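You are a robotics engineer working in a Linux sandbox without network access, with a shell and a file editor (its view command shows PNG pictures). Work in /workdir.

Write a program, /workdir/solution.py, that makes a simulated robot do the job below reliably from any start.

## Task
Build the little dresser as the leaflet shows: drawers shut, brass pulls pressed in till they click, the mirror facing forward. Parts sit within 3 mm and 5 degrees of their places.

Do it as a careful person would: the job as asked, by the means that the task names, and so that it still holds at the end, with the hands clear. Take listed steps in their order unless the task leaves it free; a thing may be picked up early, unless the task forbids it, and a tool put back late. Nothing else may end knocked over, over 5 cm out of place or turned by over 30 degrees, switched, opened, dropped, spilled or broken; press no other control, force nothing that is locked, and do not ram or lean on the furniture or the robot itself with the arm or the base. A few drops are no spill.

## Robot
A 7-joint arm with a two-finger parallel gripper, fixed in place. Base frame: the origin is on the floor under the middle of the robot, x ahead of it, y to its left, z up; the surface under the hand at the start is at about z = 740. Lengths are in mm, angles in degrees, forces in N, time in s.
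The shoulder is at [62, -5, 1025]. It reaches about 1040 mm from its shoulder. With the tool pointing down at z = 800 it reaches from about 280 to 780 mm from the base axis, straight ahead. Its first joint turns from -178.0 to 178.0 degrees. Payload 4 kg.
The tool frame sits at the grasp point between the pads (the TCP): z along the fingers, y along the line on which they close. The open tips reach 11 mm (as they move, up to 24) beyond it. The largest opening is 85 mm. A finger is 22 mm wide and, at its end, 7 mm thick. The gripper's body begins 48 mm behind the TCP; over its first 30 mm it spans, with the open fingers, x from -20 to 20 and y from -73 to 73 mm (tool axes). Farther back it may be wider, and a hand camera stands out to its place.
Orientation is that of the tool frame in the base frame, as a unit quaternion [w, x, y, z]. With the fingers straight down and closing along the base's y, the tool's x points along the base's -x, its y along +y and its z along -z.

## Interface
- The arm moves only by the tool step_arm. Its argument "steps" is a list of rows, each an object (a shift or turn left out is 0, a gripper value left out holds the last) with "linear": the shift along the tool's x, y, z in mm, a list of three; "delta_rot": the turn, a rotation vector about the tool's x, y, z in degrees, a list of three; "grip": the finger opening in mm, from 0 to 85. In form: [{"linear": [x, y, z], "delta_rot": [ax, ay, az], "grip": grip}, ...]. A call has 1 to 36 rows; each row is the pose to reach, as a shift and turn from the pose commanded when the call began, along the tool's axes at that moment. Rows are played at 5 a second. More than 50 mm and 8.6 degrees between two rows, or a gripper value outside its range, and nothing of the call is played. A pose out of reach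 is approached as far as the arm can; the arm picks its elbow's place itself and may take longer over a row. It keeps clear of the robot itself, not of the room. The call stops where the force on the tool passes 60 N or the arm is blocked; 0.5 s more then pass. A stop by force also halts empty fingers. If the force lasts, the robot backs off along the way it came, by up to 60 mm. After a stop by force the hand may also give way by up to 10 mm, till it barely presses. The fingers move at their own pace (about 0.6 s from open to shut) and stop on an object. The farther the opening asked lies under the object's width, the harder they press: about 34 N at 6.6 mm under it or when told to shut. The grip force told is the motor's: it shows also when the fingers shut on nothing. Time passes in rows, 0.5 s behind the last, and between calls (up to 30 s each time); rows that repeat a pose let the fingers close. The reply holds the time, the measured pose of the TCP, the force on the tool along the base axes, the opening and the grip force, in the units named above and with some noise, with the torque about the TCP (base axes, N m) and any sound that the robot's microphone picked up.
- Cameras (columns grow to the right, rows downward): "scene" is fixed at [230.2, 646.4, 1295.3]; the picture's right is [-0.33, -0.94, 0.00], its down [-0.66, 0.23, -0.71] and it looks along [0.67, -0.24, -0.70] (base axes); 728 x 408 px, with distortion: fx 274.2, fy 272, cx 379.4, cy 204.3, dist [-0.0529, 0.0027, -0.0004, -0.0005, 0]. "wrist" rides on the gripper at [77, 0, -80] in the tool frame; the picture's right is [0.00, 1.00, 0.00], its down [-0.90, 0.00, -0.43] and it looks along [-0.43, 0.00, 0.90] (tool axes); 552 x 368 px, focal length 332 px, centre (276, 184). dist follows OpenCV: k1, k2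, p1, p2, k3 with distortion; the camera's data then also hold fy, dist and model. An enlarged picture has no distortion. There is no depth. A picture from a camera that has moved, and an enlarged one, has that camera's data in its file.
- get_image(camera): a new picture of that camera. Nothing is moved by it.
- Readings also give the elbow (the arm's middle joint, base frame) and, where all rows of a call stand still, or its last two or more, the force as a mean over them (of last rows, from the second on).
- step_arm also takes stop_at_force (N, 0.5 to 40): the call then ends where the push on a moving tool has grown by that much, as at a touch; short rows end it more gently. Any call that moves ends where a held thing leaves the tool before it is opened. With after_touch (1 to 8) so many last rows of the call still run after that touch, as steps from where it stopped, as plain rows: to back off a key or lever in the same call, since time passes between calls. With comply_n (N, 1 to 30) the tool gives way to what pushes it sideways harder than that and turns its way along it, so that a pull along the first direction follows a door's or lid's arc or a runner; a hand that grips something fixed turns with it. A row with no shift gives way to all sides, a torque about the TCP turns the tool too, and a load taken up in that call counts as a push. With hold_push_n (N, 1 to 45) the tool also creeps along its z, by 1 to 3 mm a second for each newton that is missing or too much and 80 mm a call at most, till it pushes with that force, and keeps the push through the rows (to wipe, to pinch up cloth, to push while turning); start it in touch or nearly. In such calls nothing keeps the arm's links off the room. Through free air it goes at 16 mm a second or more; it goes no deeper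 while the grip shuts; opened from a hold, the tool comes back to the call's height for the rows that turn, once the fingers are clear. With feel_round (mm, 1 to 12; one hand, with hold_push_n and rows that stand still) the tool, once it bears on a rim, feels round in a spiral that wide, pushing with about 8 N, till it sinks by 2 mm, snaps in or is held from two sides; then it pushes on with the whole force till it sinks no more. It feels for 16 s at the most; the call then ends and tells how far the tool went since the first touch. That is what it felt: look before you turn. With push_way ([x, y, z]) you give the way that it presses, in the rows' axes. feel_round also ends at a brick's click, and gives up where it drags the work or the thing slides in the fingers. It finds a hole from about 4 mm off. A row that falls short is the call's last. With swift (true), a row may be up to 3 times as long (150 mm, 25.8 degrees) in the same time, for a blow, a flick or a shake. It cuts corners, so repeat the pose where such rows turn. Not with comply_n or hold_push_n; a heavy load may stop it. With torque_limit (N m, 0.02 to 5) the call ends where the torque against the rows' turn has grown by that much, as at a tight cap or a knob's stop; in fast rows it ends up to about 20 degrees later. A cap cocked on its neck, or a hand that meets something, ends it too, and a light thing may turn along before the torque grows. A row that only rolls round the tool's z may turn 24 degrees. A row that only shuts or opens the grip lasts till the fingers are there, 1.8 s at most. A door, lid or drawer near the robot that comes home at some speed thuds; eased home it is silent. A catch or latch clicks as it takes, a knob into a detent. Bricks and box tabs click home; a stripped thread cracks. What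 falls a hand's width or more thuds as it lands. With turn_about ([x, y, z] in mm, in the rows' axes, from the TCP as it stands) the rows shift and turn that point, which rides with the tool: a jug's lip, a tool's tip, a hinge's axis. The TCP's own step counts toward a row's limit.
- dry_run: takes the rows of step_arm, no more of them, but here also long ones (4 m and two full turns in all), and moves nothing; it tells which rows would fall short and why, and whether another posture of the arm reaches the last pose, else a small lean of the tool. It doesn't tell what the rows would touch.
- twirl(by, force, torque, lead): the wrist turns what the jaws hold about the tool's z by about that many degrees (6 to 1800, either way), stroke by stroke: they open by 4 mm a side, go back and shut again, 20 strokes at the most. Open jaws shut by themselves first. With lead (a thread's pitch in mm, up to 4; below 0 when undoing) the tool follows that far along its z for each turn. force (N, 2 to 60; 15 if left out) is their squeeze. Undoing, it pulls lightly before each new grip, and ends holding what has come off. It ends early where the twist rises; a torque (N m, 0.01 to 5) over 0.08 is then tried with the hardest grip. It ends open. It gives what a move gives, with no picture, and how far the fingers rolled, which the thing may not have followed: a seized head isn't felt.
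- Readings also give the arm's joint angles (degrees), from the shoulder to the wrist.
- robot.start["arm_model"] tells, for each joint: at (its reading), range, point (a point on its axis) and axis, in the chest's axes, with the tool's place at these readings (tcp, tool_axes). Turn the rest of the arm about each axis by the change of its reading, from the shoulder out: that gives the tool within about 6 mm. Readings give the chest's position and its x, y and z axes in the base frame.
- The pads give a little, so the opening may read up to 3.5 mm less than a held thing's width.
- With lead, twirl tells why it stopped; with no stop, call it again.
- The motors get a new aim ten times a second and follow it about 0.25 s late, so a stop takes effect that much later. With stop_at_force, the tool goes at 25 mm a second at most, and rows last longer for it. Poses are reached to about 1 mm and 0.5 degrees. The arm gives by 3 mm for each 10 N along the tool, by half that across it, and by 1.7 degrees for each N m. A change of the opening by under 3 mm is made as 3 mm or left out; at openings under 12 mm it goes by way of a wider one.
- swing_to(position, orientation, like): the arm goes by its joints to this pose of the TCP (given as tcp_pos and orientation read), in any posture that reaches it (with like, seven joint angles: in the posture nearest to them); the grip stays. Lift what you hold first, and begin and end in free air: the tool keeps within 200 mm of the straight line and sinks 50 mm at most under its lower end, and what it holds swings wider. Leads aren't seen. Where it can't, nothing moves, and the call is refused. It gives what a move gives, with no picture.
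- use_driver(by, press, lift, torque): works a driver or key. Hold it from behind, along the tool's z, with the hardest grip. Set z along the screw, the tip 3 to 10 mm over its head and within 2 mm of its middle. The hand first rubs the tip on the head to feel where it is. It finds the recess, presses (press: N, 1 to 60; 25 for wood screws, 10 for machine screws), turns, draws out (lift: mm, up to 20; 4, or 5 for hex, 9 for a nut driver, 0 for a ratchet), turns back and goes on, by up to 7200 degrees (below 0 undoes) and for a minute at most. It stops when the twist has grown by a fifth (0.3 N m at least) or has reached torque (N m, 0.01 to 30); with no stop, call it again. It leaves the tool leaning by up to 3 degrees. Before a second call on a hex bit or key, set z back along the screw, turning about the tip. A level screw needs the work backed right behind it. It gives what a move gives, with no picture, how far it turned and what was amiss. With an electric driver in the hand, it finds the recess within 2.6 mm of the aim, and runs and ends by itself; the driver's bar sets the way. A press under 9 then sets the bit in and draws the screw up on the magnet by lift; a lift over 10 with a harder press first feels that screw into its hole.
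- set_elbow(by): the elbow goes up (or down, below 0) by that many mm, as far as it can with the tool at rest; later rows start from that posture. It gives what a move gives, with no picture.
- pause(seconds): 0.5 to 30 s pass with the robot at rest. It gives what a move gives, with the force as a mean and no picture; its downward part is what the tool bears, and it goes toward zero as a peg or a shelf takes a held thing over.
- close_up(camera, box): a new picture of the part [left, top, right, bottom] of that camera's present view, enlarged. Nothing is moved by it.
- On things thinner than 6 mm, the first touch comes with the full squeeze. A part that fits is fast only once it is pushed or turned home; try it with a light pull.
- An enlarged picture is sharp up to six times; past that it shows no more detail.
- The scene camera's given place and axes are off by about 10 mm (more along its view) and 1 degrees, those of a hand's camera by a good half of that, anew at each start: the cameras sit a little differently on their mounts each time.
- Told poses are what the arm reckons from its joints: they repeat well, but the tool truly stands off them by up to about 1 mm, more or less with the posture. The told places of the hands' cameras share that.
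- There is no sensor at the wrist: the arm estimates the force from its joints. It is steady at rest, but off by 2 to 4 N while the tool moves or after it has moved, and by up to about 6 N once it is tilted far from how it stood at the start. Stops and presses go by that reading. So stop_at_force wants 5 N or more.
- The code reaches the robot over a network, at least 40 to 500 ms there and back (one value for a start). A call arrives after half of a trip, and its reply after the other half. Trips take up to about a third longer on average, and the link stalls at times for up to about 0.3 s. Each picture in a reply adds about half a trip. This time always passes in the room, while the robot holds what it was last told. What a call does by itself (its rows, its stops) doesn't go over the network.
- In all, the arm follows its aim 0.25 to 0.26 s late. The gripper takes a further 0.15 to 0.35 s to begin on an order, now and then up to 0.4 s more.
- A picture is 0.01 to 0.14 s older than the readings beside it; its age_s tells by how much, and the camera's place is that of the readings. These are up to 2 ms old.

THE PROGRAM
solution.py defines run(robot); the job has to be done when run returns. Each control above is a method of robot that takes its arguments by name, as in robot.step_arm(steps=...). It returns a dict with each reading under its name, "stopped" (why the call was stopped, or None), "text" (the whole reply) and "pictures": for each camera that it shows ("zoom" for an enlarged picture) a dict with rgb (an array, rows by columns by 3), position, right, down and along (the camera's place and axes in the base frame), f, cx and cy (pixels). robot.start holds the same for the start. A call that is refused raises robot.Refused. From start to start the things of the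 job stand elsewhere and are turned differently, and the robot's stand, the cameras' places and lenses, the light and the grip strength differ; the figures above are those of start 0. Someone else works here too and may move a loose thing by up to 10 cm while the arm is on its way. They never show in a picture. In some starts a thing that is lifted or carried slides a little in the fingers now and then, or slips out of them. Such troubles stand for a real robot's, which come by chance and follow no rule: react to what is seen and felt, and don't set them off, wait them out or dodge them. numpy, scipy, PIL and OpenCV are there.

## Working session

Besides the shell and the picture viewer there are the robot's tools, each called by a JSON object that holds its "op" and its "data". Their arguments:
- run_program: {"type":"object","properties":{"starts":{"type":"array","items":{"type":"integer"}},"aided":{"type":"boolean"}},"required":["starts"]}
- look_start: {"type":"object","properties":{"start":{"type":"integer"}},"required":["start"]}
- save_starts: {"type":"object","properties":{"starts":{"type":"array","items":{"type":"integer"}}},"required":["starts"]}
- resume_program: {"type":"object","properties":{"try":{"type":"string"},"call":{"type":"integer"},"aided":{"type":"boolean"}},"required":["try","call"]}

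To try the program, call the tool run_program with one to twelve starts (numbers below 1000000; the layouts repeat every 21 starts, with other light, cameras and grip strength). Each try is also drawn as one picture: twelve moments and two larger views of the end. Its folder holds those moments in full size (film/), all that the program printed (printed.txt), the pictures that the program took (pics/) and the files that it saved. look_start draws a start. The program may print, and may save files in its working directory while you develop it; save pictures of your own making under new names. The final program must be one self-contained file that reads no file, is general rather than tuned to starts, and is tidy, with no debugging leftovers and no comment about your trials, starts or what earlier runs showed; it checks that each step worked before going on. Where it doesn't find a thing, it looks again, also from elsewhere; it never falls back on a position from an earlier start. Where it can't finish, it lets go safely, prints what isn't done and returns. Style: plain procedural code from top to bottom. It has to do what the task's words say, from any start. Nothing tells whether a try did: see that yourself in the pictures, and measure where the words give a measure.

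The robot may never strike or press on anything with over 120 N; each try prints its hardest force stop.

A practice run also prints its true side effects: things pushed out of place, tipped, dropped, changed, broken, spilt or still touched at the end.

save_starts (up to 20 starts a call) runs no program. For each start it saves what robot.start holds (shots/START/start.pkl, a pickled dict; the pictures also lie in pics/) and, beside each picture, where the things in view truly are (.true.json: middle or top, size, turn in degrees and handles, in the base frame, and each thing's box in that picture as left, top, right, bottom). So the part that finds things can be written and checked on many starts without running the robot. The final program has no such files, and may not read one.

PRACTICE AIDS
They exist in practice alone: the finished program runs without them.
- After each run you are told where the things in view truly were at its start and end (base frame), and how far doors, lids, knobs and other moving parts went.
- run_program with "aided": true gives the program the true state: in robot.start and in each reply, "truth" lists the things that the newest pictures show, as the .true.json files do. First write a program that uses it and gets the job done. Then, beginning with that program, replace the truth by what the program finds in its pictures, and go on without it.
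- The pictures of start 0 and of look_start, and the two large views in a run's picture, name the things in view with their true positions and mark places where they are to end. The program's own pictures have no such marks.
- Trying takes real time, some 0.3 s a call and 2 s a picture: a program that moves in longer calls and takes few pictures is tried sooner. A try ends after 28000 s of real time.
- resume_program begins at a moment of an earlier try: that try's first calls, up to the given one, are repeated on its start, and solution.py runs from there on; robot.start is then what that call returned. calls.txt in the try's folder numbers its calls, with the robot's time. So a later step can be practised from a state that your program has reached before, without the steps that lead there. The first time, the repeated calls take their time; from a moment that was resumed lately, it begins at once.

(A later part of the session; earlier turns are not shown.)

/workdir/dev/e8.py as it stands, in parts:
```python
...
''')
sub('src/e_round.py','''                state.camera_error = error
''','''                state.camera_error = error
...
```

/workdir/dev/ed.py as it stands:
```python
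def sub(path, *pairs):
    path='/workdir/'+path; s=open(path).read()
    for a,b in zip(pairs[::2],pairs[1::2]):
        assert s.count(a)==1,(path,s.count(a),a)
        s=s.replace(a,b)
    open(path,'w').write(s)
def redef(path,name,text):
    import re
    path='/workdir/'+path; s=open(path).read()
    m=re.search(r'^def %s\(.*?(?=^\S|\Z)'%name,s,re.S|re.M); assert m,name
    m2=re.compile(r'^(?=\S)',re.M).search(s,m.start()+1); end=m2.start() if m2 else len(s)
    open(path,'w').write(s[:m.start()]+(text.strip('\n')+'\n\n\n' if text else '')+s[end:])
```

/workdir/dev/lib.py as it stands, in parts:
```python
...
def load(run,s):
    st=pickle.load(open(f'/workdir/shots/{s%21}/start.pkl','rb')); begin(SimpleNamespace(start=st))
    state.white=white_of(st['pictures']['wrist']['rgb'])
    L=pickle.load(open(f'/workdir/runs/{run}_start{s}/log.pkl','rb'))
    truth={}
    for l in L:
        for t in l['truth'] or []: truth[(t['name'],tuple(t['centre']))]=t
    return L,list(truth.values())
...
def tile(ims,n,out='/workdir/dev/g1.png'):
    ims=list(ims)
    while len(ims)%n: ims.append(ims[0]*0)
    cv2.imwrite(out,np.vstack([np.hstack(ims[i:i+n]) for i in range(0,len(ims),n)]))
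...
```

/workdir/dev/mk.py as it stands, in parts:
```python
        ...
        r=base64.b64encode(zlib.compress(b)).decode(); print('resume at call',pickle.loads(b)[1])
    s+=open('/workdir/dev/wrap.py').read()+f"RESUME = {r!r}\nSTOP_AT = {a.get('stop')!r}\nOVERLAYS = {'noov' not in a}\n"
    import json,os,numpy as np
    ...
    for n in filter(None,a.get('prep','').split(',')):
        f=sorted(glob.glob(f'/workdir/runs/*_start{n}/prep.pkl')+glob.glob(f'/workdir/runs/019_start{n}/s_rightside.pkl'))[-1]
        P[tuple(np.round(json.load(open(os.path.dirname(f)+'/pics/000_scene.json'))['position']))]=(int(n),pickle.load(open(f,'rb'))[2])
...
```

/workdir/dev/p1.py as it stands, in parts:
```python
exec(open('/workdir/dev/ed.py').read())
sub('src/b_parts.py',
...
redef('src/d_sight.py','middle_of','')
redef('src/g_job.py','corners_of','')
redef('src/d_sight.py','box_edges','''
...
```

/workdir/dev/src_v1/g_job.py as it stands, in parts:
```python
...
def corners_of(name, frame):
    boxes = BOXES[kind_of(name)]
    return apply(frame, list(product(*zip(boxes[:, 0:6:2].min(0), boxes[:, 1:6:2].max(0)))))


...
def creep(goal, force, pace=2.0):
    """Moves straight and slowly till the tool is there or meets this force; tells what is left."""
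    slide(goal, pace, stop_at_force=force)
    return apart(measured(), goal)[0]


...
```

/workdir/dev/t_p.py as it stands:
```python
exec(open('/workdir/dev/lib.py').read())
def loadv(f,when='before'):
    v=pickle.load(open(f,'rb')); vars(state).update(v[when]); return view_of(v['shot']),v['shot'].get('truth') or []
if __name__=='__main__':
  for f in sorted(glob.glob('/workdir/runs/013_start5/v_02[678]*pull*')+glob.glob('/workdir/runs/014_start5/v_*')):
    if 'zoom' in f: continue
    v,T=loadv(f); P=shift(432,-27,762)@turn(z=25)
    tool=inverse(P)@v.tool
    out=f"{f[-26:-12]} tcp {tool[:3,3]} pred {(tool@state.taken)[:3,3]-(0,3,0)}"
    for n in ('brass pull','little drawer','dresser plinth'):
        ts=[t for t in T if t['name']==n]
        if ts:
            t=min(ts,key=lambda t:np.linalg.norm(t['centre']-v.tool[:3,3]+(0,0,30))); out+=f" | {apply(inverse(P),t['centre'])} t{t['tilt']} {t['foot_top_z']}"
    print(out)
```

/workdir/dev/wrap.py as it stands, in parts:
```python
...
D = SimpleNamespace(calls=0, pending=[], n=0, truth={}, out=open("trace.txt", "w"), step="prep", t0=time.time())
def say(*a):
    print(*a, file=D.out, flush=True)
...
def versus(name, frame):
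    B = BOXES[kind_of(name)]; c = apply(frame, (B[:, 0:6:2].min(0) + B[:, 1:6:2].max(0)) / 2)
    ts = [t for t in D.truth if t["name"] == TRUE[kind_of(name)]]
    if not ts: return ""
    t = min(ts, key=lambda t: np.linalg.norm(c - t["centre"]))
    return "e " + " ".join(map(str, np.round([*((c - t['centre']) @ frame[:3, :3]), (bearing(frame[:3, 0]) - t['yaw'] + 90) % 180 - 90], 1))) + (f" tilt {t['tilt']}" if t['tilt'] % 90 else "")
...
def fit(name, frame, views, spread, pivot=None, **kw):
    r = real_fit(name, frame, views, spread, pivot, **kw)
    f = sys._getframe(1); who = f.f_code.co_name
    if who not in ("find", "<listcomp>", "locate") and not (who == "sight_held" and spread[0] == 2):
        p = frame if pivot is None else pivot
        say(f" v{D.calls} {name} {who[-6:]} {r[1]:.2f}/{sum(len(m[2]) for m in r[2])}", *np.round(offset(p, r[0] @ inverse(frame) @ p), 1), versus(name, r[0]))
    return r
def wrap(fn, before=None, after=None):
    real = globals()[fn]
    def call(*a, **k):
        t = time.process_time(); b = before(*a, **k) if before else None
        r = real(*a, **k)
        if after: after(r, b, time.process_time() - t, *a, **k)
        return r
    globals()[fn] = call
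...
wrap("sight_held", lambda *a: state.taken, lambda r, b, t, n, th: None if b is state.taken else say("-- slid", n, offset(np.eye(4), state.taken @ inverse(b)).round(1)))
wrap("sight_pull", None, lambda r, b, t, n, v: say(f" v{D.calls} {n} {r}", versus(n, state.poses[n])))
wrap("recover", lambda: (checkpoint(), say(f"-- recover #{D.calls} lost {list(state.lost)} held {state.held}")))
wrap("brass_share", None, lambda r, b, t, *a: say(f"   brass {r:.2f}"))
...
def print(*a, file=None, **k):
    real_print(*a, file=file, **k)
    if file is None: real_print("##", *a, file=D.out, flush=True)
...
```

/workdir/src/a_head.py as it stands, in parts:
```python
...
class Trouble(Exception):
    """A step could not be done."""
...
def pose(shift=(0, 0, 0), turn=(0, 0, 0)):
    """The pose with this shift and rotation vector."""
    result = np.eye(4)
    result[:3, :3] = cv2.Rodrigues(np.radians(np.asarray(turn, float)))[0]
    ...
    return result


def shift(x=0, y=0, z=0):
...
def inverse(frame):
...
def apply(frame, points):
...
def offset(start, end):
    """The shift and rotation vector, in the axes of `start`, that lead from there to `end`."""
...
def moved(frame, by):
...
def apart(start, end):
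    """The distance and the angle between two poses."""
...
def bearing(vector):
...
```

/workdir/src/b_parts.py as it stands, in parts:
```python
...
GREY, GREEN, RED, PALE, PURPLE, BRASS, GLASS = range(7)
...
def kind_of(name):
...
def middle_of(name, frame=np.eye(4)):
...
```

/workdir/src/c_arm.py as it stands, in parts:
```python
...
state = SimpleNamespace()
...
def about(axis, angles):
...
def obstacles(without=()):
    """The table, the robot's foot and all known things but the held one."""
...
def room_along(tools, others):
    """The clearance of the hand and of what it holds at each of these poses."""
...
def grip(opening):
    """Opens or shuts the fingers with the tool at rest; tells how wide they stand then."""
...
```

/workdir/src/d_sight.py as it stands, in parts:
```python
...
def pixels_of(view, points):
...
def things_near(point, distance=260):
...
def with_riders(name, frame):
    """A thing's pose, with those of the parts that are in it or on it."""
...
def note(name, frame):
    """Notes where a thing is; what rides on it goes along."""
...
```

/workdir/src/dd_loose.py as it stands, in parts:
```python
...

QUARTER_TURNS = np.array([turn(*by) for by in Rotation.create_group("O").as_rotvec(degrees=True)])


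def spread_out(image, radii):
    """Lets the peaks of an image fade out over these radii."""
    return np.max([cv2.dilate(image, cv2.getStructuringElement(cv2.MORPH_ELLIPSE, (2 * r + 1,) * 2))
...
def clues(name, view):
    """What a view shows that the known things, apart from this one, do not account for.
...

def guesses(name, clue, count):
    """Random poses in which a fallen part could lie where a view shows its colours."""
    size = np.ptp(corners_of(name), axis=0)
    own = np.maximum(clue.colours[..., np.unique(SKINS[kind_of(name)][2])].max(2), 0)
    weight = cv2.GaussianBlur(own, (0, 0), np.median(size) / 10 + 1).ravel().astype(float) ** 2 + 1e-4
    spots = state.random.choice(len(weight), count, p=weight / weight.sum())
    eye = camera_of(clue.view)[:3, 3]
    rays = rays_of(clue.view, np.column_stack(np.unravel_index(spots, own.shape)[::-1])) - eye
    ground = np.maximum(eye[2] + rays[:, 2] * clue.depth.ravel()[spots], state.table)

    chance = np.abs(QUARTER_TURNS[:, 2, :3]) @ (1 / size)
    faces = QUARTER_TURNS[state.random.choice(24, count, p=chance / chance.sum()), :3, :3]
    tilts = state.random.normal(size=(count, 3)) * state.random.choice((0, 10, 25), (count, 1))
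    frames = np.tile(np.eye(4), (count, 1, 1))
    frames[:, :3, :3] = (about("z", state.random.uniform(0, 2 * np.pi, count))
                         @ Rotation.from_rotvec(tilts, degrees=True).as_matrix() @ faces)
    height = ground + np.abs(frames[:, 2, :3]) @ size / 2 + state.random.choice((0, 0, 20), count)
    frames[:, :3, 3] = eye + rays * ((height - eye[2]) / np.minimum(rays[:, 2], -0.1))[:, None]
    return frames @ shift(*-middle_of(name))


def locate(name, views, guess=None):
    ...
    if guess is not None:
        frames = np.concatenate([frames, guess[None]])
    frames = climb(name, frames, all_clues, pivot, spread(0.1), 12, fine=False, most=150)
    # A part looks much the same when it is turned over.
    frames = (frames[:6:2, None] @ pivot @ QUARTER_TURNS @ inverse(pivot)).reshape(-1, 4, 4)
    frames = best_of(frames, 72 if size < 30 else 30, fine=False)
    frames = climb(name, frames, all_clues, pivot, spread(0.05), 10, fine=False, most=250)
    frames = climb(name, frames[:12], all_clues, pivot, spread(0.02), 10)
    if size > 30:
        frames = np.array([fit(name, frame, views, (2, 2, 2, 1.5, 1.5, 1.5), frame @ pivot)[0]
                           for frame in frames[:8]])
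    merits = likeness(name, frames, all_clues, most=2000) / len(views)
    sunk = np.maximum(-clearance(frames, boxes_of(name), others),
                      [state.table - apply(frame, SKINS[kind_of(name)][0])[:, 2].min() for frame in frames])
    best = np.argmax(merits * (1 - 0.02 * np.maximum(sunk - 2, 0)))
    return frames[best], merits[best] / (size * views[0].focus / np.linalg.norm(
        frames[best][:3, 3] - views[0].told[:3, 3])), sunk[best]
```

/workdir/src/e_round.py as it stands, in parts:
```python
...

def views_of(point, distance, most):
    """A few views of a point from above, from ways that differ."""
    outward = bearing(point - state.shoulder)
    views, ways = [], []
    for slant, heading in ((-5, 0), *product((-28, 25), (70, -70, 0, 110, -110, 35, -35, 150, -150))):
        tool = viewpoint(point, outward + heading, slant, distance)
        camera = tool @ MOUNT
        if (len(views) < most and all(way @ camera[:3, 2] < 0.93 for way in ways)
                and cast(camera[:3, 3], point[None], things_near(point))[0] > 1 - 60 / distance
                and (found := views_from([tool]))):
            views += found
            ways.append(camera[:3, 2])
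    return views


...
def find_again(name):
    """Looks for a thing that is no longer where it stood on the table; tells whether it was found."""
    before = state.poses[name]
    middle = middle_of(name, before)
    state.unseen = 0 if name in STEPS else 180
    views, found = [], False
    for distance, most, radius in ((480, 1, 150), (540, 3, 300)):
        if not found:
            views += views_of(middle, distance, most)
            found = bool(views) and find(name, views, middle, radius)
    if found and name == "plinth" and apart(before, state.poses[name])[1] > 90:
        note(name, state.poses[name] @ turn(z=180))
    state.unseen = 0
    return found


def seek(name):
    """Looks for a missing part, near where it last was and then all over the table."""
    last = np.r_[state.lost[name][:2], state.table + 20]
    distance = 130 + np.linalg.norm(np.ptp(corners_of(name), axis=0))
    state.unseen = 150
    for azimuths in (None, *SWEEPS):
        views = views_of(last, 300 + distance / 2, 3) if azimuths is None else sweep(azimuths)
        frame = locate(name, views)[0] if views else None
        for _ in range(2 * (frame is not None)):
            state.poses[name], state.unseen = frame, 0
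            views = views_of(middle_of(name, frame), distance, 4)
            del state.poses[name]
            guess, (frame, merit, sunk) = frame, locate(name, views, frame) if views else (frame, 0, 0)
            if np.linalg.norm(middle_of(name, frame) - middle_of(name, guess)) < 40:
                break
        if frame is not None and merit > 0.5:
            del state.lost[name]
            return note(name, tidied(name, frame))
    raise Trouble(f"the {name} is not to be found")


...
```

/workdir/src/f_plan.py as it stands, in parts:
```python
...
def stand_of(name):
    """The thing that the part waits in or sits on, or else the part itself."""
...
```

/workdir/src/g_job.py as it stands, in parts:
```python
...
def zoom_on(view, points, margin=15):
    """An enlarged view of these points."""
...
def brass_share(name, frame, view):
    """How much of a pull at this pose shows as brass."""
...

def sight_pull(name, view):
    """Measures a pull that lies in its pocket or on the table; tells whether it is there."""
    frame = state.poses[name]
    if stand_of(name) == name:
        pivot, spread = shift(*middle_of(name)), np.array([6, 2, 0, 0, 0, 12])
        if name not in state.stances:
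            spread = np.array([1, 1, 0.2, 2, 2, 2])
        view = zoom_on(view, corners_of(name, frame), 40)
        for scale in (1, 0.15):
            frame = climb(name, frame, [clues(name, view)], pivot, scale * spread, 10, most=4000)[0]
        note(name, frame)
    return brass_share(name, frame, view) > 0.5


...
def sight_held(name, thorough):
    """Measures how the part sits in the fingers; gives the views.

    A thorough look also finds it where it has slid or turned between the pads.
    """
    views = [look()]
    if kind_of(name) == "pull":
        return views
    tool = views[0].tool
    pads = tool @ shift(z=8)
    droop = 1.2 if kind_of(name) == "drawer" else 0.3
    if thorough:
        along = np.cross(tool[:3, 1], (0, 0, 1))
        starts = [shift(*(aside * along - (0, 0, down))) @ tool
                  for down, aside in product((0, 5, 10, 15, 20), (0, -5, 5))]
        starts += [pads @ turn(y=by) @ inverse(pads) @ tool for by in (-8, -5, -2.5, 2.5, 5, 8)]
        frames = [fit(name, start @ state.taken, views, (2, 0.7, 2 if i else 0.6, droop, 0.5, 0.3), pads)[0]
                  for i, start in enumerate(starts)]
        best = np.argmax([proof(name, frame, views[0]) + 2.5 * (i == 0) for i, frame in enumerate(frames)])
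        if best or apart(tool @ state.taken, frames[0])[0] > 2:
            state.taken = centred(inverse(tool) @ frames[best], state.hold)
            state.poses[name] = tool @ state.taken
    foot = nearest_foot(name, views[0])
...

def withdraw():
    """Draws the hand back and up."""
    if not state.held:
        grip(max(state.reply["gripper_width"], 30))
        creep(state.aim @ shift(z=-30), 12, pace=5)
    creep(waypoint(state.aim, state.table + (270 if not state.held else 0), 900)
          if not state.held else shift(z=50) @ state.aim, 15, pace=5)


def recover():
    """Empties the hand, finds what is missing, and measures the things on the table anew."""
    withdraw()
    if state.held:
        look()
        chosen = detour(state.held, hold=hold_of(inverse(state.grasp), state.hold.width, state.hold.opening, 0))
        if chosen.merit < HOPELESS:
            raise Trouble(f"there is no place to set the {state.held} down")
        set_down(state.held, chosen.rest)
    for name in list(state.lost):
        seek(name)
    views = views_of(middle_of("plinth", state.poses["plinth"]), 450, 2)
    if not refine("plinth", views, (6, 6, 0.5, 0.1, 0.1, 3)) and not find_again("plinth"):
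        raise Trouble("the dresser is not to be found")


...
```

View /workdir/dev/g1.png

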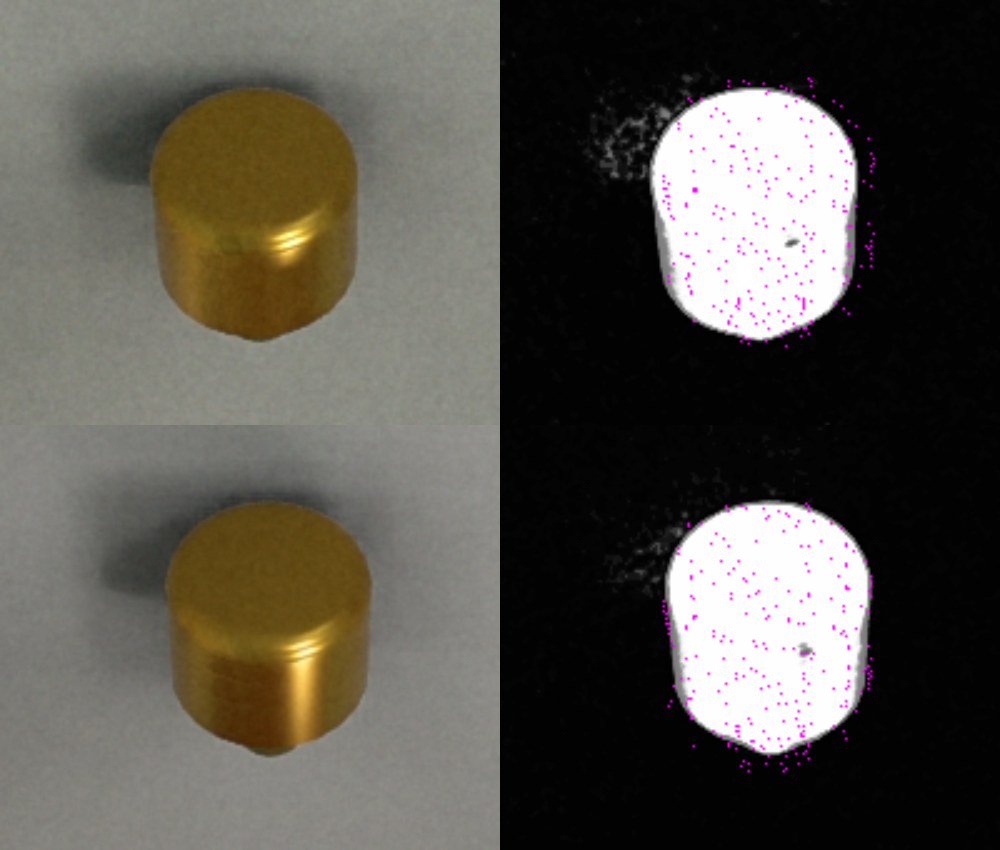

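```bash
cd /workdir && export OMP_NUM_THREADS=1 OPENBLAS_NUM_THREADS=1 && ls runs/019_start*/v_*pull* | awk -F/ '{print $2, $3}' | sed 's/019_start//' | head -70 | tr '\n' ';'; cat > dev/t2.py <<'E'
exec(open('dev/t_p.py').read().split("if __name__")[0])
ims=[]
fs=sorted(glob.glob('runs/019_start*/v_*pull1_sight_held*')+glob.glob('runs/019_start*/v_*pull3_sight_held*'))
for f in fs[::2][:12]:
    v=pickle.load(open(f,'rb'))
    ims.append(cv2.resize(v['shot']['rgb'][110:290,176:376,::-1],None,fx=1.6,fy=1.6,interpolation=cv2.INTER_CUBIC))
tile(ims,4)
E
python3 dev/t2.py
```

```text
30 v_0270_pull1_sight_stock.pkl;30 v_0271_pull1_zoom_on.pkl;30 v_0278_pull1_change_hold.pkl;30 v_0283_pull1_change_hold.pkl;30 v_0285_pull1_change_hold.pkl;30 v_0294_pull1_put_in.pkl;30 v_0296_pull1_put_in.pkl;30 v_0299_pull1_put_in.pkl;30 v_0302_pull1_check.pkl;4 v_0263_pull1_sight_stock.pkl;4 v_0264_pull1_zoom_on.pkl;4 v_0272_pull1_change_hold.pkl;4 v_0277_pull1_change_hold.pkl;4 v_0279_pull1_change_hold.pkl;4 v_0287_pull1_put_in.pkl;4 v_0289_pull1_put_in.pkl;4 v_0292_pull1_put_in.pkl;4 v_0295_pull1_check.pkl;4 v_0300_pull2_sight_stock.pkl;4 v_0301_pull2_zoom_on.pkl;4 v_0309_pull2_change_hold.pkl;4 v_0314_pull2_change_hold.pkl;4 v_0316_pull2_change_hold.pkl;Traceback (most recent call last):
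  File "/workdir/dev/t2.py", line 7, in <module>
    tile(ims,4)
    ~~~~^^^^^^^
  File "<string>", line 26, in tile
    return _nx.concatenate(arrs, 0, dtype=dtype, casting=casting)
           ~~~~~~~~~~~~~~~^^^^^^^^^^^^^^^^^^^^^^^^^^^^^^^^^^^^^^^
ValueError: need at least one array to concatenate
```

View /workdir/dev/g1.png

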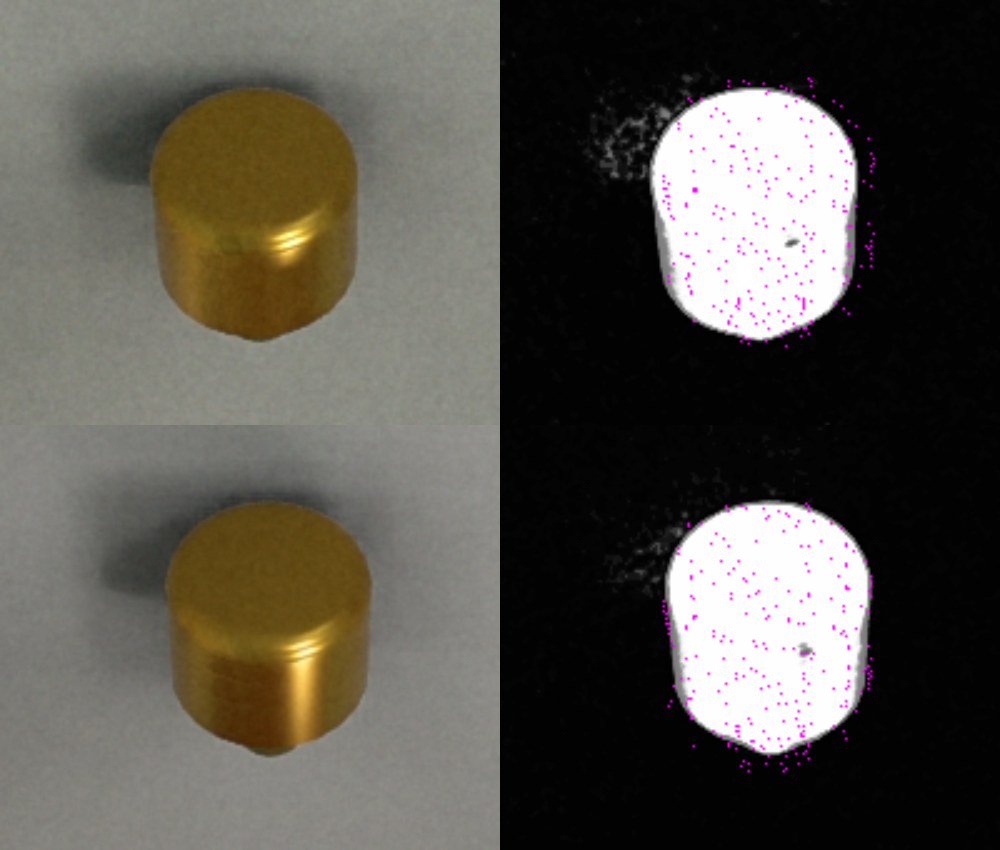

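```bash
cd /workdir && export OMP_NUM_THREADS=1 OPENBLAS_NUM_THREADS=1 && cat > dev/t2.py <<'E'
exec(open('dev/t_p.py').read().split("if __name__")[0])
ims=[]
fs=sorted(glob.glob('runs/019_start4/v_*pull1_[cp]*')+glob.glob('runs/019_start30/v_*pull1_[cp]*'))
for f in fs:
    v=pickle.load(open(f,'rb'))
    ims.append(cv2.resize(v['shot']['rgb'][120:280,206:346,::-1],None,fx=1.4,fy=1.4,interpolation=cv2.INTER_CUBIC))
tile(ims,7)
E
python3 dev/t2.py
```

```text
(no output)
```

View /workdir/dev/g1.png

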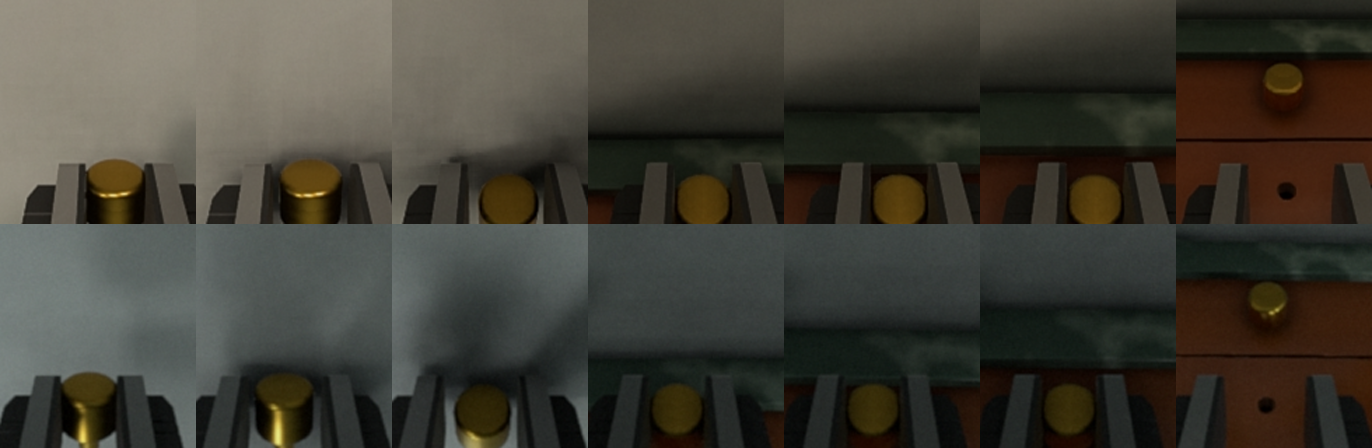

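```bash
cd /workdir && sed -n '/== drawer 1/,/== top/p' runs/020_start28/trace.txt | grep -v -E "^ #[0-9]+ (take|let_go)" | cut -c1-135; grep -E "^-- slid|placed" runs/020_start29/trace.txt
```

```text
== drawer 1 from call 79, real 233 s
-- plan #79 drawer 1 -7 w9 tool [  0.  -4.  35. 178.   0.  23.]  0s
 v83 plinth resser 0.85/623 -0.9 0.0 -0.8 0.1 0.4 -0.1 e -0.8 -0.3 0.7 0.2
 v83 left side resser 0.96/76 0.0 0.1 0.0 0.0 -0.2 0.1 e -0.7 -0.1 0.5 0.4
 v83 right side resser 0.89/381 -0.2 0.2 -0.0 -0.1 0.2 -0.0 e 0.5 -0.1 -0.2 0.2
 v90 drawer 1 refine 0.92/436 1.1 0.5 0.8 -0.1 0.2 0.0 e 0.6 -1.0 0.6 -0.1
 v102 drawer 1 t_held 0.97/176 -0.1 -0.2 0.0 -0.1 0.2 -0.0 e 0.5 0.6 3.4 0.2 tilt 89
-- slid drawer 1 [0.7 0.  9.4 0.  0.3 0. ]
 #103 put_in [-15.6  -0.5  48.3] at [534.1, 356.4, 808.3] F [0 0 0] w 8.8  
 v104 drawer 1 t_held 0.99/177 -0.4 0.0 0.1 0.5 0.2 -0.0 e 0.1 -0.3 2.9 0.4 tilt 91
 #105 put_in [-0.5 -1.9  0.3] at [533.8, 355.9, 808.6] F [-1  2  0] w 9.1  
 #106 push_home [ -0.1 -65.7  -0.5] at [528.7, 288.8, 808.8] F [1 3 1] w 8.8  
!#107 push_home [ -0.  -43.8  -0.4] at [526.4, 258.9, 808.5] F [ 0  0 -1] w 8.8 stopped in row 16: touch 
 #108 put_in [ 0.1 98.2  0.8] at [534.6, 358.6, 807.9] F [ 1 -1 -2] w 8.8  
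 v109 drawer 1 t_held 0.97/176 -0.3 -0.0 0.1 0.4 0.0 -0.1 e 0.5 0.2 1.9 -0.5
 #110 put_in [-0.2 -4.1 -0.2] at [534.3, 353.7, 808.1] F [ 1  0 -3] w 8.8  
 #111 wriggle [-0.3 -5.  -0.1] at [534.8, 348.9, 808.2] F [ 0 -1 -1] w 8.8  
 #112 wriggle [-0.5 -1.4 -0.9] at [534.6, 347.7, 808.3] F [ 0  0 -2] w 8.8  
 #113 push_home [ -0.1 -65.4  -0. ] at [528.9, 282.2, 808.4] F [ 1  2 -1] w 8.8  
!#114 push_home [  0.1 -37.7   0. ] at [525.6, 247.0, 808.3] F [2 5 2] w 8.8  
 v117 plinth resser 0.91/472 0.9 0.5 -0.1 0.0 -0.0 0.1 e 0.1 0.2 0.6 0.3
 v117 left side resser 0.74/25 -0.0 0.1 0.0 -0.0 -0.0 -0.1 e 0.2 -0.7 0.4 0.4
 v117 right side resser 0.74/96 0.1 -0.3 0.0 0.0 0.1 0.0 e 1.6 0.1 -0.3 0.3
 v117 drawer 1 check 0.91/284 -0.4 0.1 -0.4 0.0 -0.0 0.1 e 1.3 -0.6 -0.8 0.4
   placed drawer 1 [-0.12  0.15 -0.22 -0.11 -0.3   0.06]
== drawer 2 from call 117, real 465 s
-- plan #117 drawer 2 -1 w9 tool [ 10.  -4.  35. 180.   0.   0.]  0s
 v120 plinth resser 0.95/667 -1.3 0.2 -0.6 0.0 0.1 0.0 e -1.2 0.3 -0.1 0.3
 v120 left side resser 0.90/105 -0.1 0.2 0.0 0.0 0.1 0.1 e -1.0 -0.4 -0.0 0.5
 v120 right side resser 0.96/287 -0.1 0.1 0.0 -0.0 0.0 0.0 e 0.5 0.3 -1.0 0.3
 v127 drawer 2 refine 0.96/427 0.1 0.5 0.4 -0.2 0.3 0.1 e 0.5 -1.1 0.2 0.4
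 v140 drawer 2 t_held 0.98/183 -0.0 -0.4 -0.1 0.5 0.1 -0.0 e 0.6 0.2 0.8 -0.1 tilt 89
-- slid drawer 2 [-0.5  0.   2.3  0.   0.2  0. ]
 #141 put_in [ 0.5 -0.1 57.4] at [521.9, 357.0, 842.5] F [ 2  0 -1] w 8.8  
 v142 drawer 2 t_held 0.98/183 -0.0 -0.4 -0.1 0.2 0.1 -0.1 e 0.7 -0.1 1.3 0.4 tilt 89
 #143 put_in [-0.1 -2.   0.1] at [521.9, 355.2, 842.8] F [ 2  1 -2] w 8.8  
 #144 push_home [ -0.1 -65.7  -0.3] at [516.9, 289.7, 842.5] F [ 1  1 -2] w 8.8  
!#145 push_home [ -0.1 -43.8  -0.2] at [513.9, 247.5, 843.2] F [ 2  4 -1] w 8.8  
 v148 plinth resser 0.87/553 -0.1 0.2 0.1 -0.0 0.1 -0.0 e -1.3 0.5 0.1 0.3
 v148 left side resser 0.91/29 0.0 0.0 -0.0 -0.0 0.0 -0.1 e -1.0 -0.1 0.2 0.4
 v148 right side resser 0.97/188 -0.4 -0.1 0.0 0.0 0.2 -0.2 e 0.3 0.4 -1.0 0.1
 v148 drawer 2 check 0.97/284 0.2 -0.3 1.1 -0.5 0.1 0.1 e 0.8 -0.3 -0.2 0.3
   placed drawer 2 [ 0.3  -0.03  1.28 -0.69 -0.36  0.  ]
== drawer 3 from call 148, real 603 s
-- plan #148 drawer 3 -4 w9 tool [  0.  -4.  35. 176.  -0. -39.]  0s
 v151 plinth resser 0.94/596 -0.2 -0.3 -0.7 0.0 -0.0 0.1 e -1.5 0.2 -0.6 0.4
 v151 left side resser 0.81/72 -0.1 0.1 -0.0 -0.0 0.1 -0.0 e -1.2 -0.5 -0.6 0.6
 v151 right side resser 0.95/229 0.1 0.1 0.0 -0.0 -0.1 0.1 e 0.2 0.4 -1.7 0.4
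 v156 drawer 3 refine 0.85/379 0.2 1.2 0.1 -0.1 0.3 -0.1 e -0.4 0.2 0.0 -0.4
!#161 take [-25.4   0.  -54.4] at [307.6, -43.3, 835.0] F [ 2  0 -4] w 8.8  
!#162 put_in swing_to at [308.1, -45.4, 1000.2] F [ 1  1 -4] w 8.8  
 v168 drawer 3 t_held 0.98/99 1.1 -0.3 0.3 -0.7 -0.4 0.1 e 1.0 -0.3 0.1 0.4
-- slid drawer 3 [ 2.3  0.   4.6 -0.  -3.1  0. ]
 #169 put_in [21.8 -0.  49.3] at [532.6, 356.7, 888.0] F [ 1  1 -2] w 8.8  
 v170 drawer 3 t_held 0.99/142 1.1 -0.1 -0.0 -0.8 -0.4 0.0 e 0.8 0.3 -0.3 0.4
 #171 put_in [ 0.4 -2.6  1. ] at [532.6, 354.2, 886.6] F [ 1  1 -2] w 8.8  
 #172 push_home [  0.  -65.7   0.9] at [527.5, 287.8, 886.5] F [ 1  2 -2] w 8.8  
!#173 push_home [  0.  -43.8   0.6] at [523.5, 246.8, 887.5] F [ 3  5 -1] w 9.1  
 v176 plinth resser 0.83/511 -0.1 0.5 0.3 0.0 0.0 -0.1 e -1.6 0.7 -0.3 0.3
 v176 left side resser 0.82/33 0.0 0.1 0.1 0.0 0.0 0.0 e -1.2 0.2 -0.1 0.5
 v176 right side resser 0.96/93 -0.0 0.1 0.0 -0.0 0.0 0.2 e -0.9 0.7 -1.4 -0.5
 v176 drawer 3 check 0.93/285 -0.7 -0.1 0.0 0.3 0.2 0.0 e 0.4 -0.1 -1.0 0.2
   placed drawer 3 [-0.32  0.46  0.24  0.11 -0.34 -0.08]
== top from call 176, real 725 s
   placed right side [ 0.02 -0.11 -0.06 -0.06  0.06  0.12]
   placed left side [-0.2  -0.11 -0.04  0.1  -0.04  0.06]
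   placed back [-0.44  0.08 -0.23 -0.06  0.22 -0.02]
   placed drawer 1 [-0.29  0.29 -0.39  0.23  0.15 -0.19]
   placed drawer 2 [-0.11  0.03  0.28 -0.27  0.42  0.1 ]
   placed drawer 3 [-0.07 -0.04 -0.   -0.23  0.26  0.05]
   placed top [ 0.53  0.92 -0.03 -0.11  0.26 -0.03]
```

```bash
cd /workdir && export OMP_NUM_THREADS=1 OPENBLAS_NUM_THREADS=1 && cat dev/ed.py && cat > dev/p2.py <<'E'
exec(open('dev/ed.py').read())
sub('src/dd_loose.py','''def guesses(name, clue, count):''','''def fit_pull(name, frame, views, spread):
    """Fits the outline of a pull to the brass patch nearest to it in each view.

    Gives the pose, and by how many mm the outlines still differ.
    """
    ways = about("z", np.arange(32) * np.pi / 16)[:, :2, 0]
    if name == state.held:
        ways = ways[ways[:, 1] < -0.8]
    pivot = shift(*middle_of(name))
    reaches = []
    for view in views:
        colours = clues(name, view).colours
        labels = cv2.connectedComponents(np.uint8(colours[..., BRASS] + colours[..., PALE] > 0.2))[1]
        pixels = np.argwhere(labels)[:, ::-1]
        if len(pixels):
            middle = middle_of(name, frame)
            scale = view.focus / np.linalg.norm(middle - view.told[:3, 3])
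            distance = np.linalg.norm(pixels - pixels_of(view, middle), axis=1) / scale
            patch = np.bincount(labels[labels > 0], 1 / (64 + distance ** 2)).argmax()
            reaches.append((view, scale, (pixels[labels[labels > 0] == patch] @ ways.T).max(0) + 0.4))

    def pose_for(x):
        return frame @ moved(pivot, x * spread) @ inverse(pivot)

    def misses(x):
        return np.concatenate([((pixels_of(view, apply(pose_for(x), RIMS)) @ ways.T).max(0) - reach) / scale
                               for view, scale, reach in reaches] + [0.15 * x])

    best = min((least_squares(misses, start, loss="soft_l1", f_scale=0.2)
                for start in np.outer((0, -1, 1), (0, 0, 0, 0, 0, 1))), key=lambda result: result.cost)
    return pose_for(best.x), np.abs(best.fun[:-6]).mean() if reaches else np.inf


def guesses(name, clue, count):''','''as_rotvec(degrees=True)])
''','''as_rotvec(degrees=True)])
RIMS = np.array([(radius * np.cos(angle), y, radius * np.sin(angle))
                 for radius, y in ((7.2, -14), (8, -13.2), (8, -0.8), (7.2, 0), (2.7, 7), (1.8, 8))
                 for angle in np.arange(40) * np.pi / 20])
''')
E
python3 dev/p2.py; cat > dev/t2.py <<'E'
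exec(open('dev/t_p.py').read().split("if __name__")[0])
ims=[]
for f in sorted(glob.glob('runs/020_start2[89]/v_*pull1_zoom*')):
    v,T=loadv(f,'before'); P=state.poses['pull 1']
    for k in range(4):
        g=P@pose(state.random.normal(size=3)*(4,2,0),(0,0,state.random.normal()*8)) if k else P
        t=time.time(); F,m=fit_pull('pull 1',g,[v],np.array([6,3,0,0,0,10]))
        print(middle_of('pull 1',F), round(bearing(F[:3,0]),1),round(m,2),round(time.time()-t,2), [(t['centre'],t['yaw'],t['tilt']) for t in T if t['name']=='brass pull' and t['centre'][2]<752])
    im=v.rgb[:,:,::-1].copy(); im=cv2.resize(im,None,fx=3,fy=3,interpolation=cv2.INTER_CUBIC)
    for p in pixels_of(v,apply(F,RIMS)): cv2.circle(im,tuple(np.rint((p+.5)*3-.5).astype(int)),1,(255,0,255),-1)
    ims+=[im[270:780,510:1110]]
tile(ims,2)
E
python3 dev/t2.py
```

```text
def sub(path, *pairs):
    path='/workdir/'+path; s=open(path).read()
    for a,b in zip(pairs[::2],pairs[1::2]):
        assert s.count(a)==1,(path,s.count(a),a)
        s=s.replace(a,b)
    open(path,'w').write(s)
def redef(path,name,text):
    import re
    path='/workdir/'+path; s=open(path).read()
    m=re.search(r'^def %s\(.*?(?=^\S|\Z)'%name,s,re.S|re.M); assert m,name
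    m2=re.compile(r'^(?=\S)',re.M).search(s,m.start()+1); end=m2.start() if m2 else len(s)
    open(path,'w').write(s[:m.start()]+(text.strip('\n')+'\n\n\n' if text else '')+s[end:])
[542.61   5.82 747.99] 0.6 0.21 0.26 [([543.0, 6.0, 748.0], 0.0, 90)]
[542.62   5.82 747.99] 0.6 0.21 0.24 [([543.0, 6.0, 748.0], 0.0, 90)]
[542.61   5.82 747.99] 0.7 0.21 0.24 [([543.0, 6.0, 748.0], 0.0, 90)]
[542.62   5.82 747.99] 0.6 0.21 0.24 [([543.0, 6.0, 748.0], 0.0, 90)]
[ 554.55 -109.19  748.  ] 0.4 0.28 0.26 [([555.0, -109.0, 748.0], 0.0, 90)]
[ 554.55 -109.18  748.  ] 0.4 0.29 0.25 [([555.0, -109.0, 748.0], 0.0, 90)]
[ 554.53 -109.18  748.  ] 0.6 0.28 0.25 [([555.0, -109.0, 748.0], 0.0, 90)]
[ 554.54 -109.18  748.  ] 0.5 0.28 0.28 [([555.0, -109.0, 748.0], 0.0, 90)]
```

View /workdir/dev/g1.png

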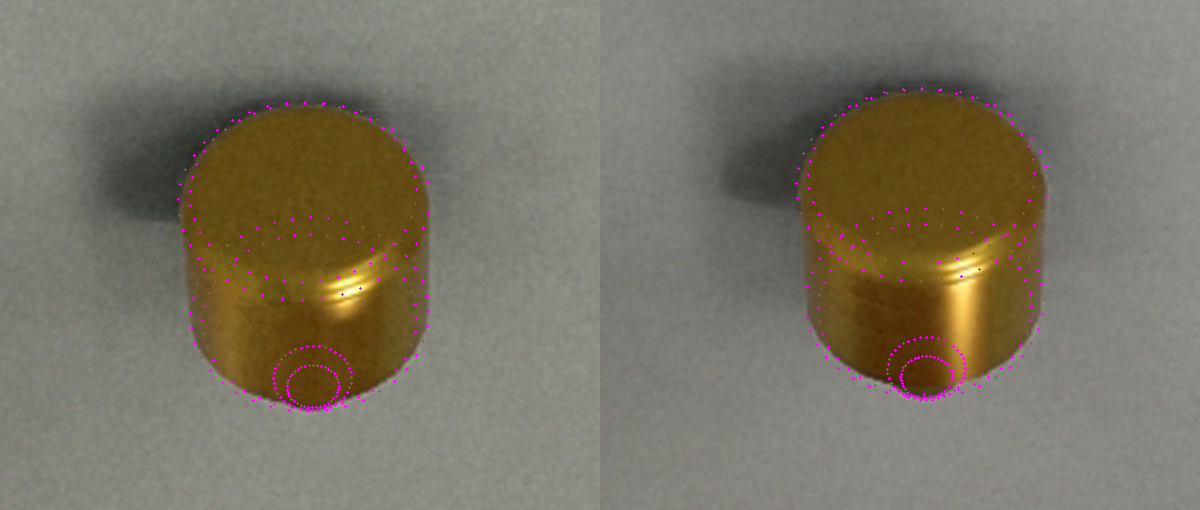

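```bash
cd /workdir && export OMP_NUM_THREADS=1 OPENBLAS_NUM_THREADS=1 && cat > dev/p2.py <<'E'
exec(open('dev/ed.py').read())
sub('src/dd_loose.py','''((7.2, -14), (8, -13.2), (8, -0.8), (7.2, 0), (2.7, 7), (1.8, 8))
''','''((6.5, -14), (7.55, -13.55), (8, -12.5), (8, -1.5), (7.55, -0.45), (6.5, 0),
                                   (2.7, 7), (1.8, 8))
''','''    pivot = shift(*middle_of(name))
    reaches = []''','''    pivot = shift(*middle_of(name))
    spread = np.array(spread)
    reaches = []''','''    if size > 30:
        frames = np.array([fit(name, frame, views, (2, 2, 2, 1.5, 1.5, 1.5), frame @ pivot)[0]
                           for frame in frames[:8]])
''','''    frames = np.array([fit_pull(name, frame, views, (3, 3, 3, 15, 0, 15))[0] if kind_of(name) == "pull"
                       else fit(name, frame, views, (2, 2, 2, 1.5, 1.5, 1.5), frame @ pivot)[0]
                       for frame in frames[:8]])
''')
redef('src/g_job.py','sight_pull','''
def sight_pull(name, view):
    """Measures a pull that lies in its pocket or on the table; tells whether it is there."""
    frame = state.poses[name]
    if stand_of(name) == name:
        spread = (6, 3, 0, 0, 0, 10) if name in state.stances else (1.5, 1.5, 0.3, 1, 0, 3)
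        frame = fit_pull(name, frame, [zoom_on(view, corners_of(name, frame), 40)], spread)[0]
        note(name, frame)
    return brass_share(name, frame, view) > 0.5
''')
sub('src/g_job.py','''    if kind_of(name) == "pull":
        return views
    tool = views[0].tool
''','''    tool = views[0].tool
    if kind_of(name) == "pull":
        zoom = zoom_on(views[0], corners_of(name, state.poses[name]))
        if apart(state.poses[name], fit_pull(name, state.poses[name], [zoom], (0, 0, 3, 0, 0, 0))[0])[0] > 1.2:
            raise Trouble(f"the {name} has slid in the fingers")
        return views
''','''views = views_of(middle_of("plinth", state.poses["plinth"]), 450, 2)''','''views = views_of("plinth", state.poses["plinth"], 450, 2)''')
redef('src/g_job.py','withdraw','''
def withdraw():
    """Draws the hand out from among the things, by the roomiest way."""
    if not state.held:
        grip(max(state.reply["gripper_width"], 30))
    others = obstacles()
    if room_along(state.aim[None], others)[0] < 25:
        ways = [-state.aim[:3, 2], np.array([0, 0, 1]), -state.poses["plinth"][:3, 1]]
        paths = [np.array([shift(*far * way) @ state.aim for far in (5, 10, 20, 35, 50)]) for way in ways]
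        creep(max(paths, key=lambda path: np.minimum(room_along(path, others), 10).sum())[-1], 15, pace=4)
''')
sub('src/e_round.py','''def views_of(point, distance, most):
    """A few views of a point from above, from ways that differ."""
''','''def views_of(name, frame, distance, most):
    """A few views from above of a thing at this pose, from ways that differ."""
    point = middle_of(name, frame)
    screens = {other: place for other, place in things_near(point).items()
               if other not in with_riders(name, frame)}
''','point[None], things_near(point))[0]','point[None], screens)[0]',
'views += views_of(middle, distance, most)','views += views_of(name, before, distance, most)',
'''    last = np.r_[state.lost[name][:2], state.table + 20]
''','''    last = shift(*state.lost[name][:2], state.table + 20) @ shift(*-middle_of(name))
''','views_of(last, 300','views_of(name, last, 300','views_of(middle_of(name, frame), distance, 4)','views_of(name, frame, distance, 4)')
sub('dev/wrap.py','''wrap("recover",''','''wrap("fit_pull", None, lambda r, b, t, n, f, v, s: len(v) > 1 or say(f" v{D.calls} fit_pull {r[1]:.2f}", offset(f, r[0]).round(1), versus(n, r[0])))
wrap("recover",''')
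E
python3 dev/p2.py; ls runs/020_start29/c_*; python3 dev/mk.py resume=runs/020_start29/c_0195_plan.pkl noov
```

```text
runs/020_start29/c_0000_advance.pkl
runs/020_start29/c_0023_advance.pkl
runs/020_start29/c_0046_advance.pkl
runs/020_start29/c_0076_advance.pkl
runs/020_start29/c_0087_advance.pkl
runs/020_start29/c_0115_advance.pkl
runs/020_start29/c_0142_advance.pkl
runs/020_start29/c_0168_advance.pkl
runs/020_start29/c_0195_advance.pkl
runs/020_start29/c_0216_advance.pkl
runs/020_start29/c_0228_call.pkl
runs/020_start29/c_0231_call.pkl
runs/020_start29/c_0234_call.pkl
runs/020_start29/c_0237_call.pkl
runs/020_start29/c_0240_call.pkl
runs/020_start29/c_0243_call.pkl
runs/020_start29/c_0246_call.pkl
runs/020_start29/c_0249_call.pkl
runs/020_start29/c_0252_call.pkl
runs/020_start29/c_0255_call.pklTraceback (most recent call last):
  File "/workdir/dev/mk.py", line 8, in <module>
    b=open(a['resume'],'rb').read()
      ~~~~^^^^^^^^^^^^^^^^^^
FileNotFoundError: [Errno 2] No such file or directory: 'runs/020_start29/c_0195_plan.pkl'
```

```bash
cd /workdir && python3 dev/mk.py resume=runs/020_start29/c_0195_advance.pkl noov; sed -n '193,197p' runs/020_start29/calls.txt
```

```text
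resume at call 195
2177 lines
193 486.7 s step_arm
194 491.0 s step_arm
195 491.2 s get_image
196 498.6 s step_arm
197 501.7 s swing_to
```

{"op": "resume_program", "data": {"try": "020_start29", "call": 195, "aided": true}}

```text
start 29: the program ran to its end; ended at 1349 s after 425 calls; force stops 0; side effects: dc knob1 is still touched; picture: runs/021_start29/film.png
truly, at the start (base frame, mm): dresser plinth middle [566.0, 59.0, 751.0], turned 176.0 degrees; left dresser side middle [586.0, 248.0, 821.0], turned -84.0 degrees; right dresser side middle [592.0, 191.0, 821.0], turned -84.0 degrees; back panel middle [576.0, 319.0, 810.0], turned 6.0 degrees; little drawer middle [340.0, -138.0, 760.0], turned -83.0 degrees; little drawer middle [490.0, -193.0, 760.0], turned -87.0 degrees; little drawer middle [388.0, -384.0, 760.0], turned 168.0 degrees; dresser top middle [367.0, 287.0, 758.0], turned -100.0 degrees; mirror post middle [696.0, -311.0, 793.0], turned -124.0 degrees; mirror post middle [668.0, -352.0, 793.0], turned -124.0 degrees; framed mirror middle [570.0, 378.0, 796.0], turned 6.0 degrees; brass pull middle [671.0, -143.0, 755.0], turned -113.0 degrees; brass pull middle [655.0, -180.0, 755.0], turned -113.0 degrees; brass pull middle [640.0, -217.0, 755.0], turned -113.0 degrees; panel rack middle [580.0, 283.0, 750.0], turned -84.0 degrees; dresser leaflet middle [830.0, 52.0, 873.0], turned -92.0 degrees
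truly, at the end (base frame, mm): dresser plinth middle [566.0, 59.0, 751.0], turned 176.0 degrees; left dresser side middle [480.0, 69.0, 822.0], turned -4.0 degrees; little drawer middle [565.0, 50.0, 866.0], turned -4.0 degrees; little drawer middle [567.0, 50.0, 782.0], turned -4.0 degrees; little drawer middle [566.0, 50.0, 824.0], turned -4.0 degrees; dresser top middle [566.0, 60.0, 908.0], turned -4.0 degrees; mirror post middle [696.0, -311.0, 793.0], turned -124.0 degrees; mirror post middle [668.0, -352.0, 793.0], turned -124.0 degrees; framed mirror middle [570.0, 378.0, 796.0], turned 6.0 degrees; brass pull middle [563.0, -9.0, 783.0], turned -4.0 degrees; brass pull middle [559.0, -39.0, 824.0], turned -5.0 degrees; brass pull middle [640.0, -217.0, 755.0], turned -113.0 degrees; knob holder middle [655.0, -180.0, 746.0], turned -113.0 degrees; dresser leaflet middle [830.0, 52.0, 873.0], turned -92.0 degrees; post holder middle [682.0, -331.0, 748.0], turned -124.0 degrees; panel rack middle [580.0, 283.0, 750.0], turned -84.0 degrees
At the pull 1: the dresser is not where it was.
At the pull 2: the pull 2 has slid in the fingers.
At the pull 2: the pull 2 has slid in the fingers.
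At the pull 2: the pull 2 has slid in the fingers.
At the pull 2: the pull 2 has slid in the fingers.
At the pull 2: the pull 2 has slid in the fingers.
At the pull 2: the pull 2 has slid in the fingers.
At the pull 2: the pull 2 has slid in the fingers.
At the pull 2: the pull 2 has slid in the fingers.
At the pull 2: the pull 2 has slid in the fingers.
At the pull 2: the pull 2 has slid in the fingers.
At the pull 2: the pull 2 has slid in the fingers.
FAILED at pull 2 Trouble('the pull 2 could not be put in')
calls 620 real 1317 s
```

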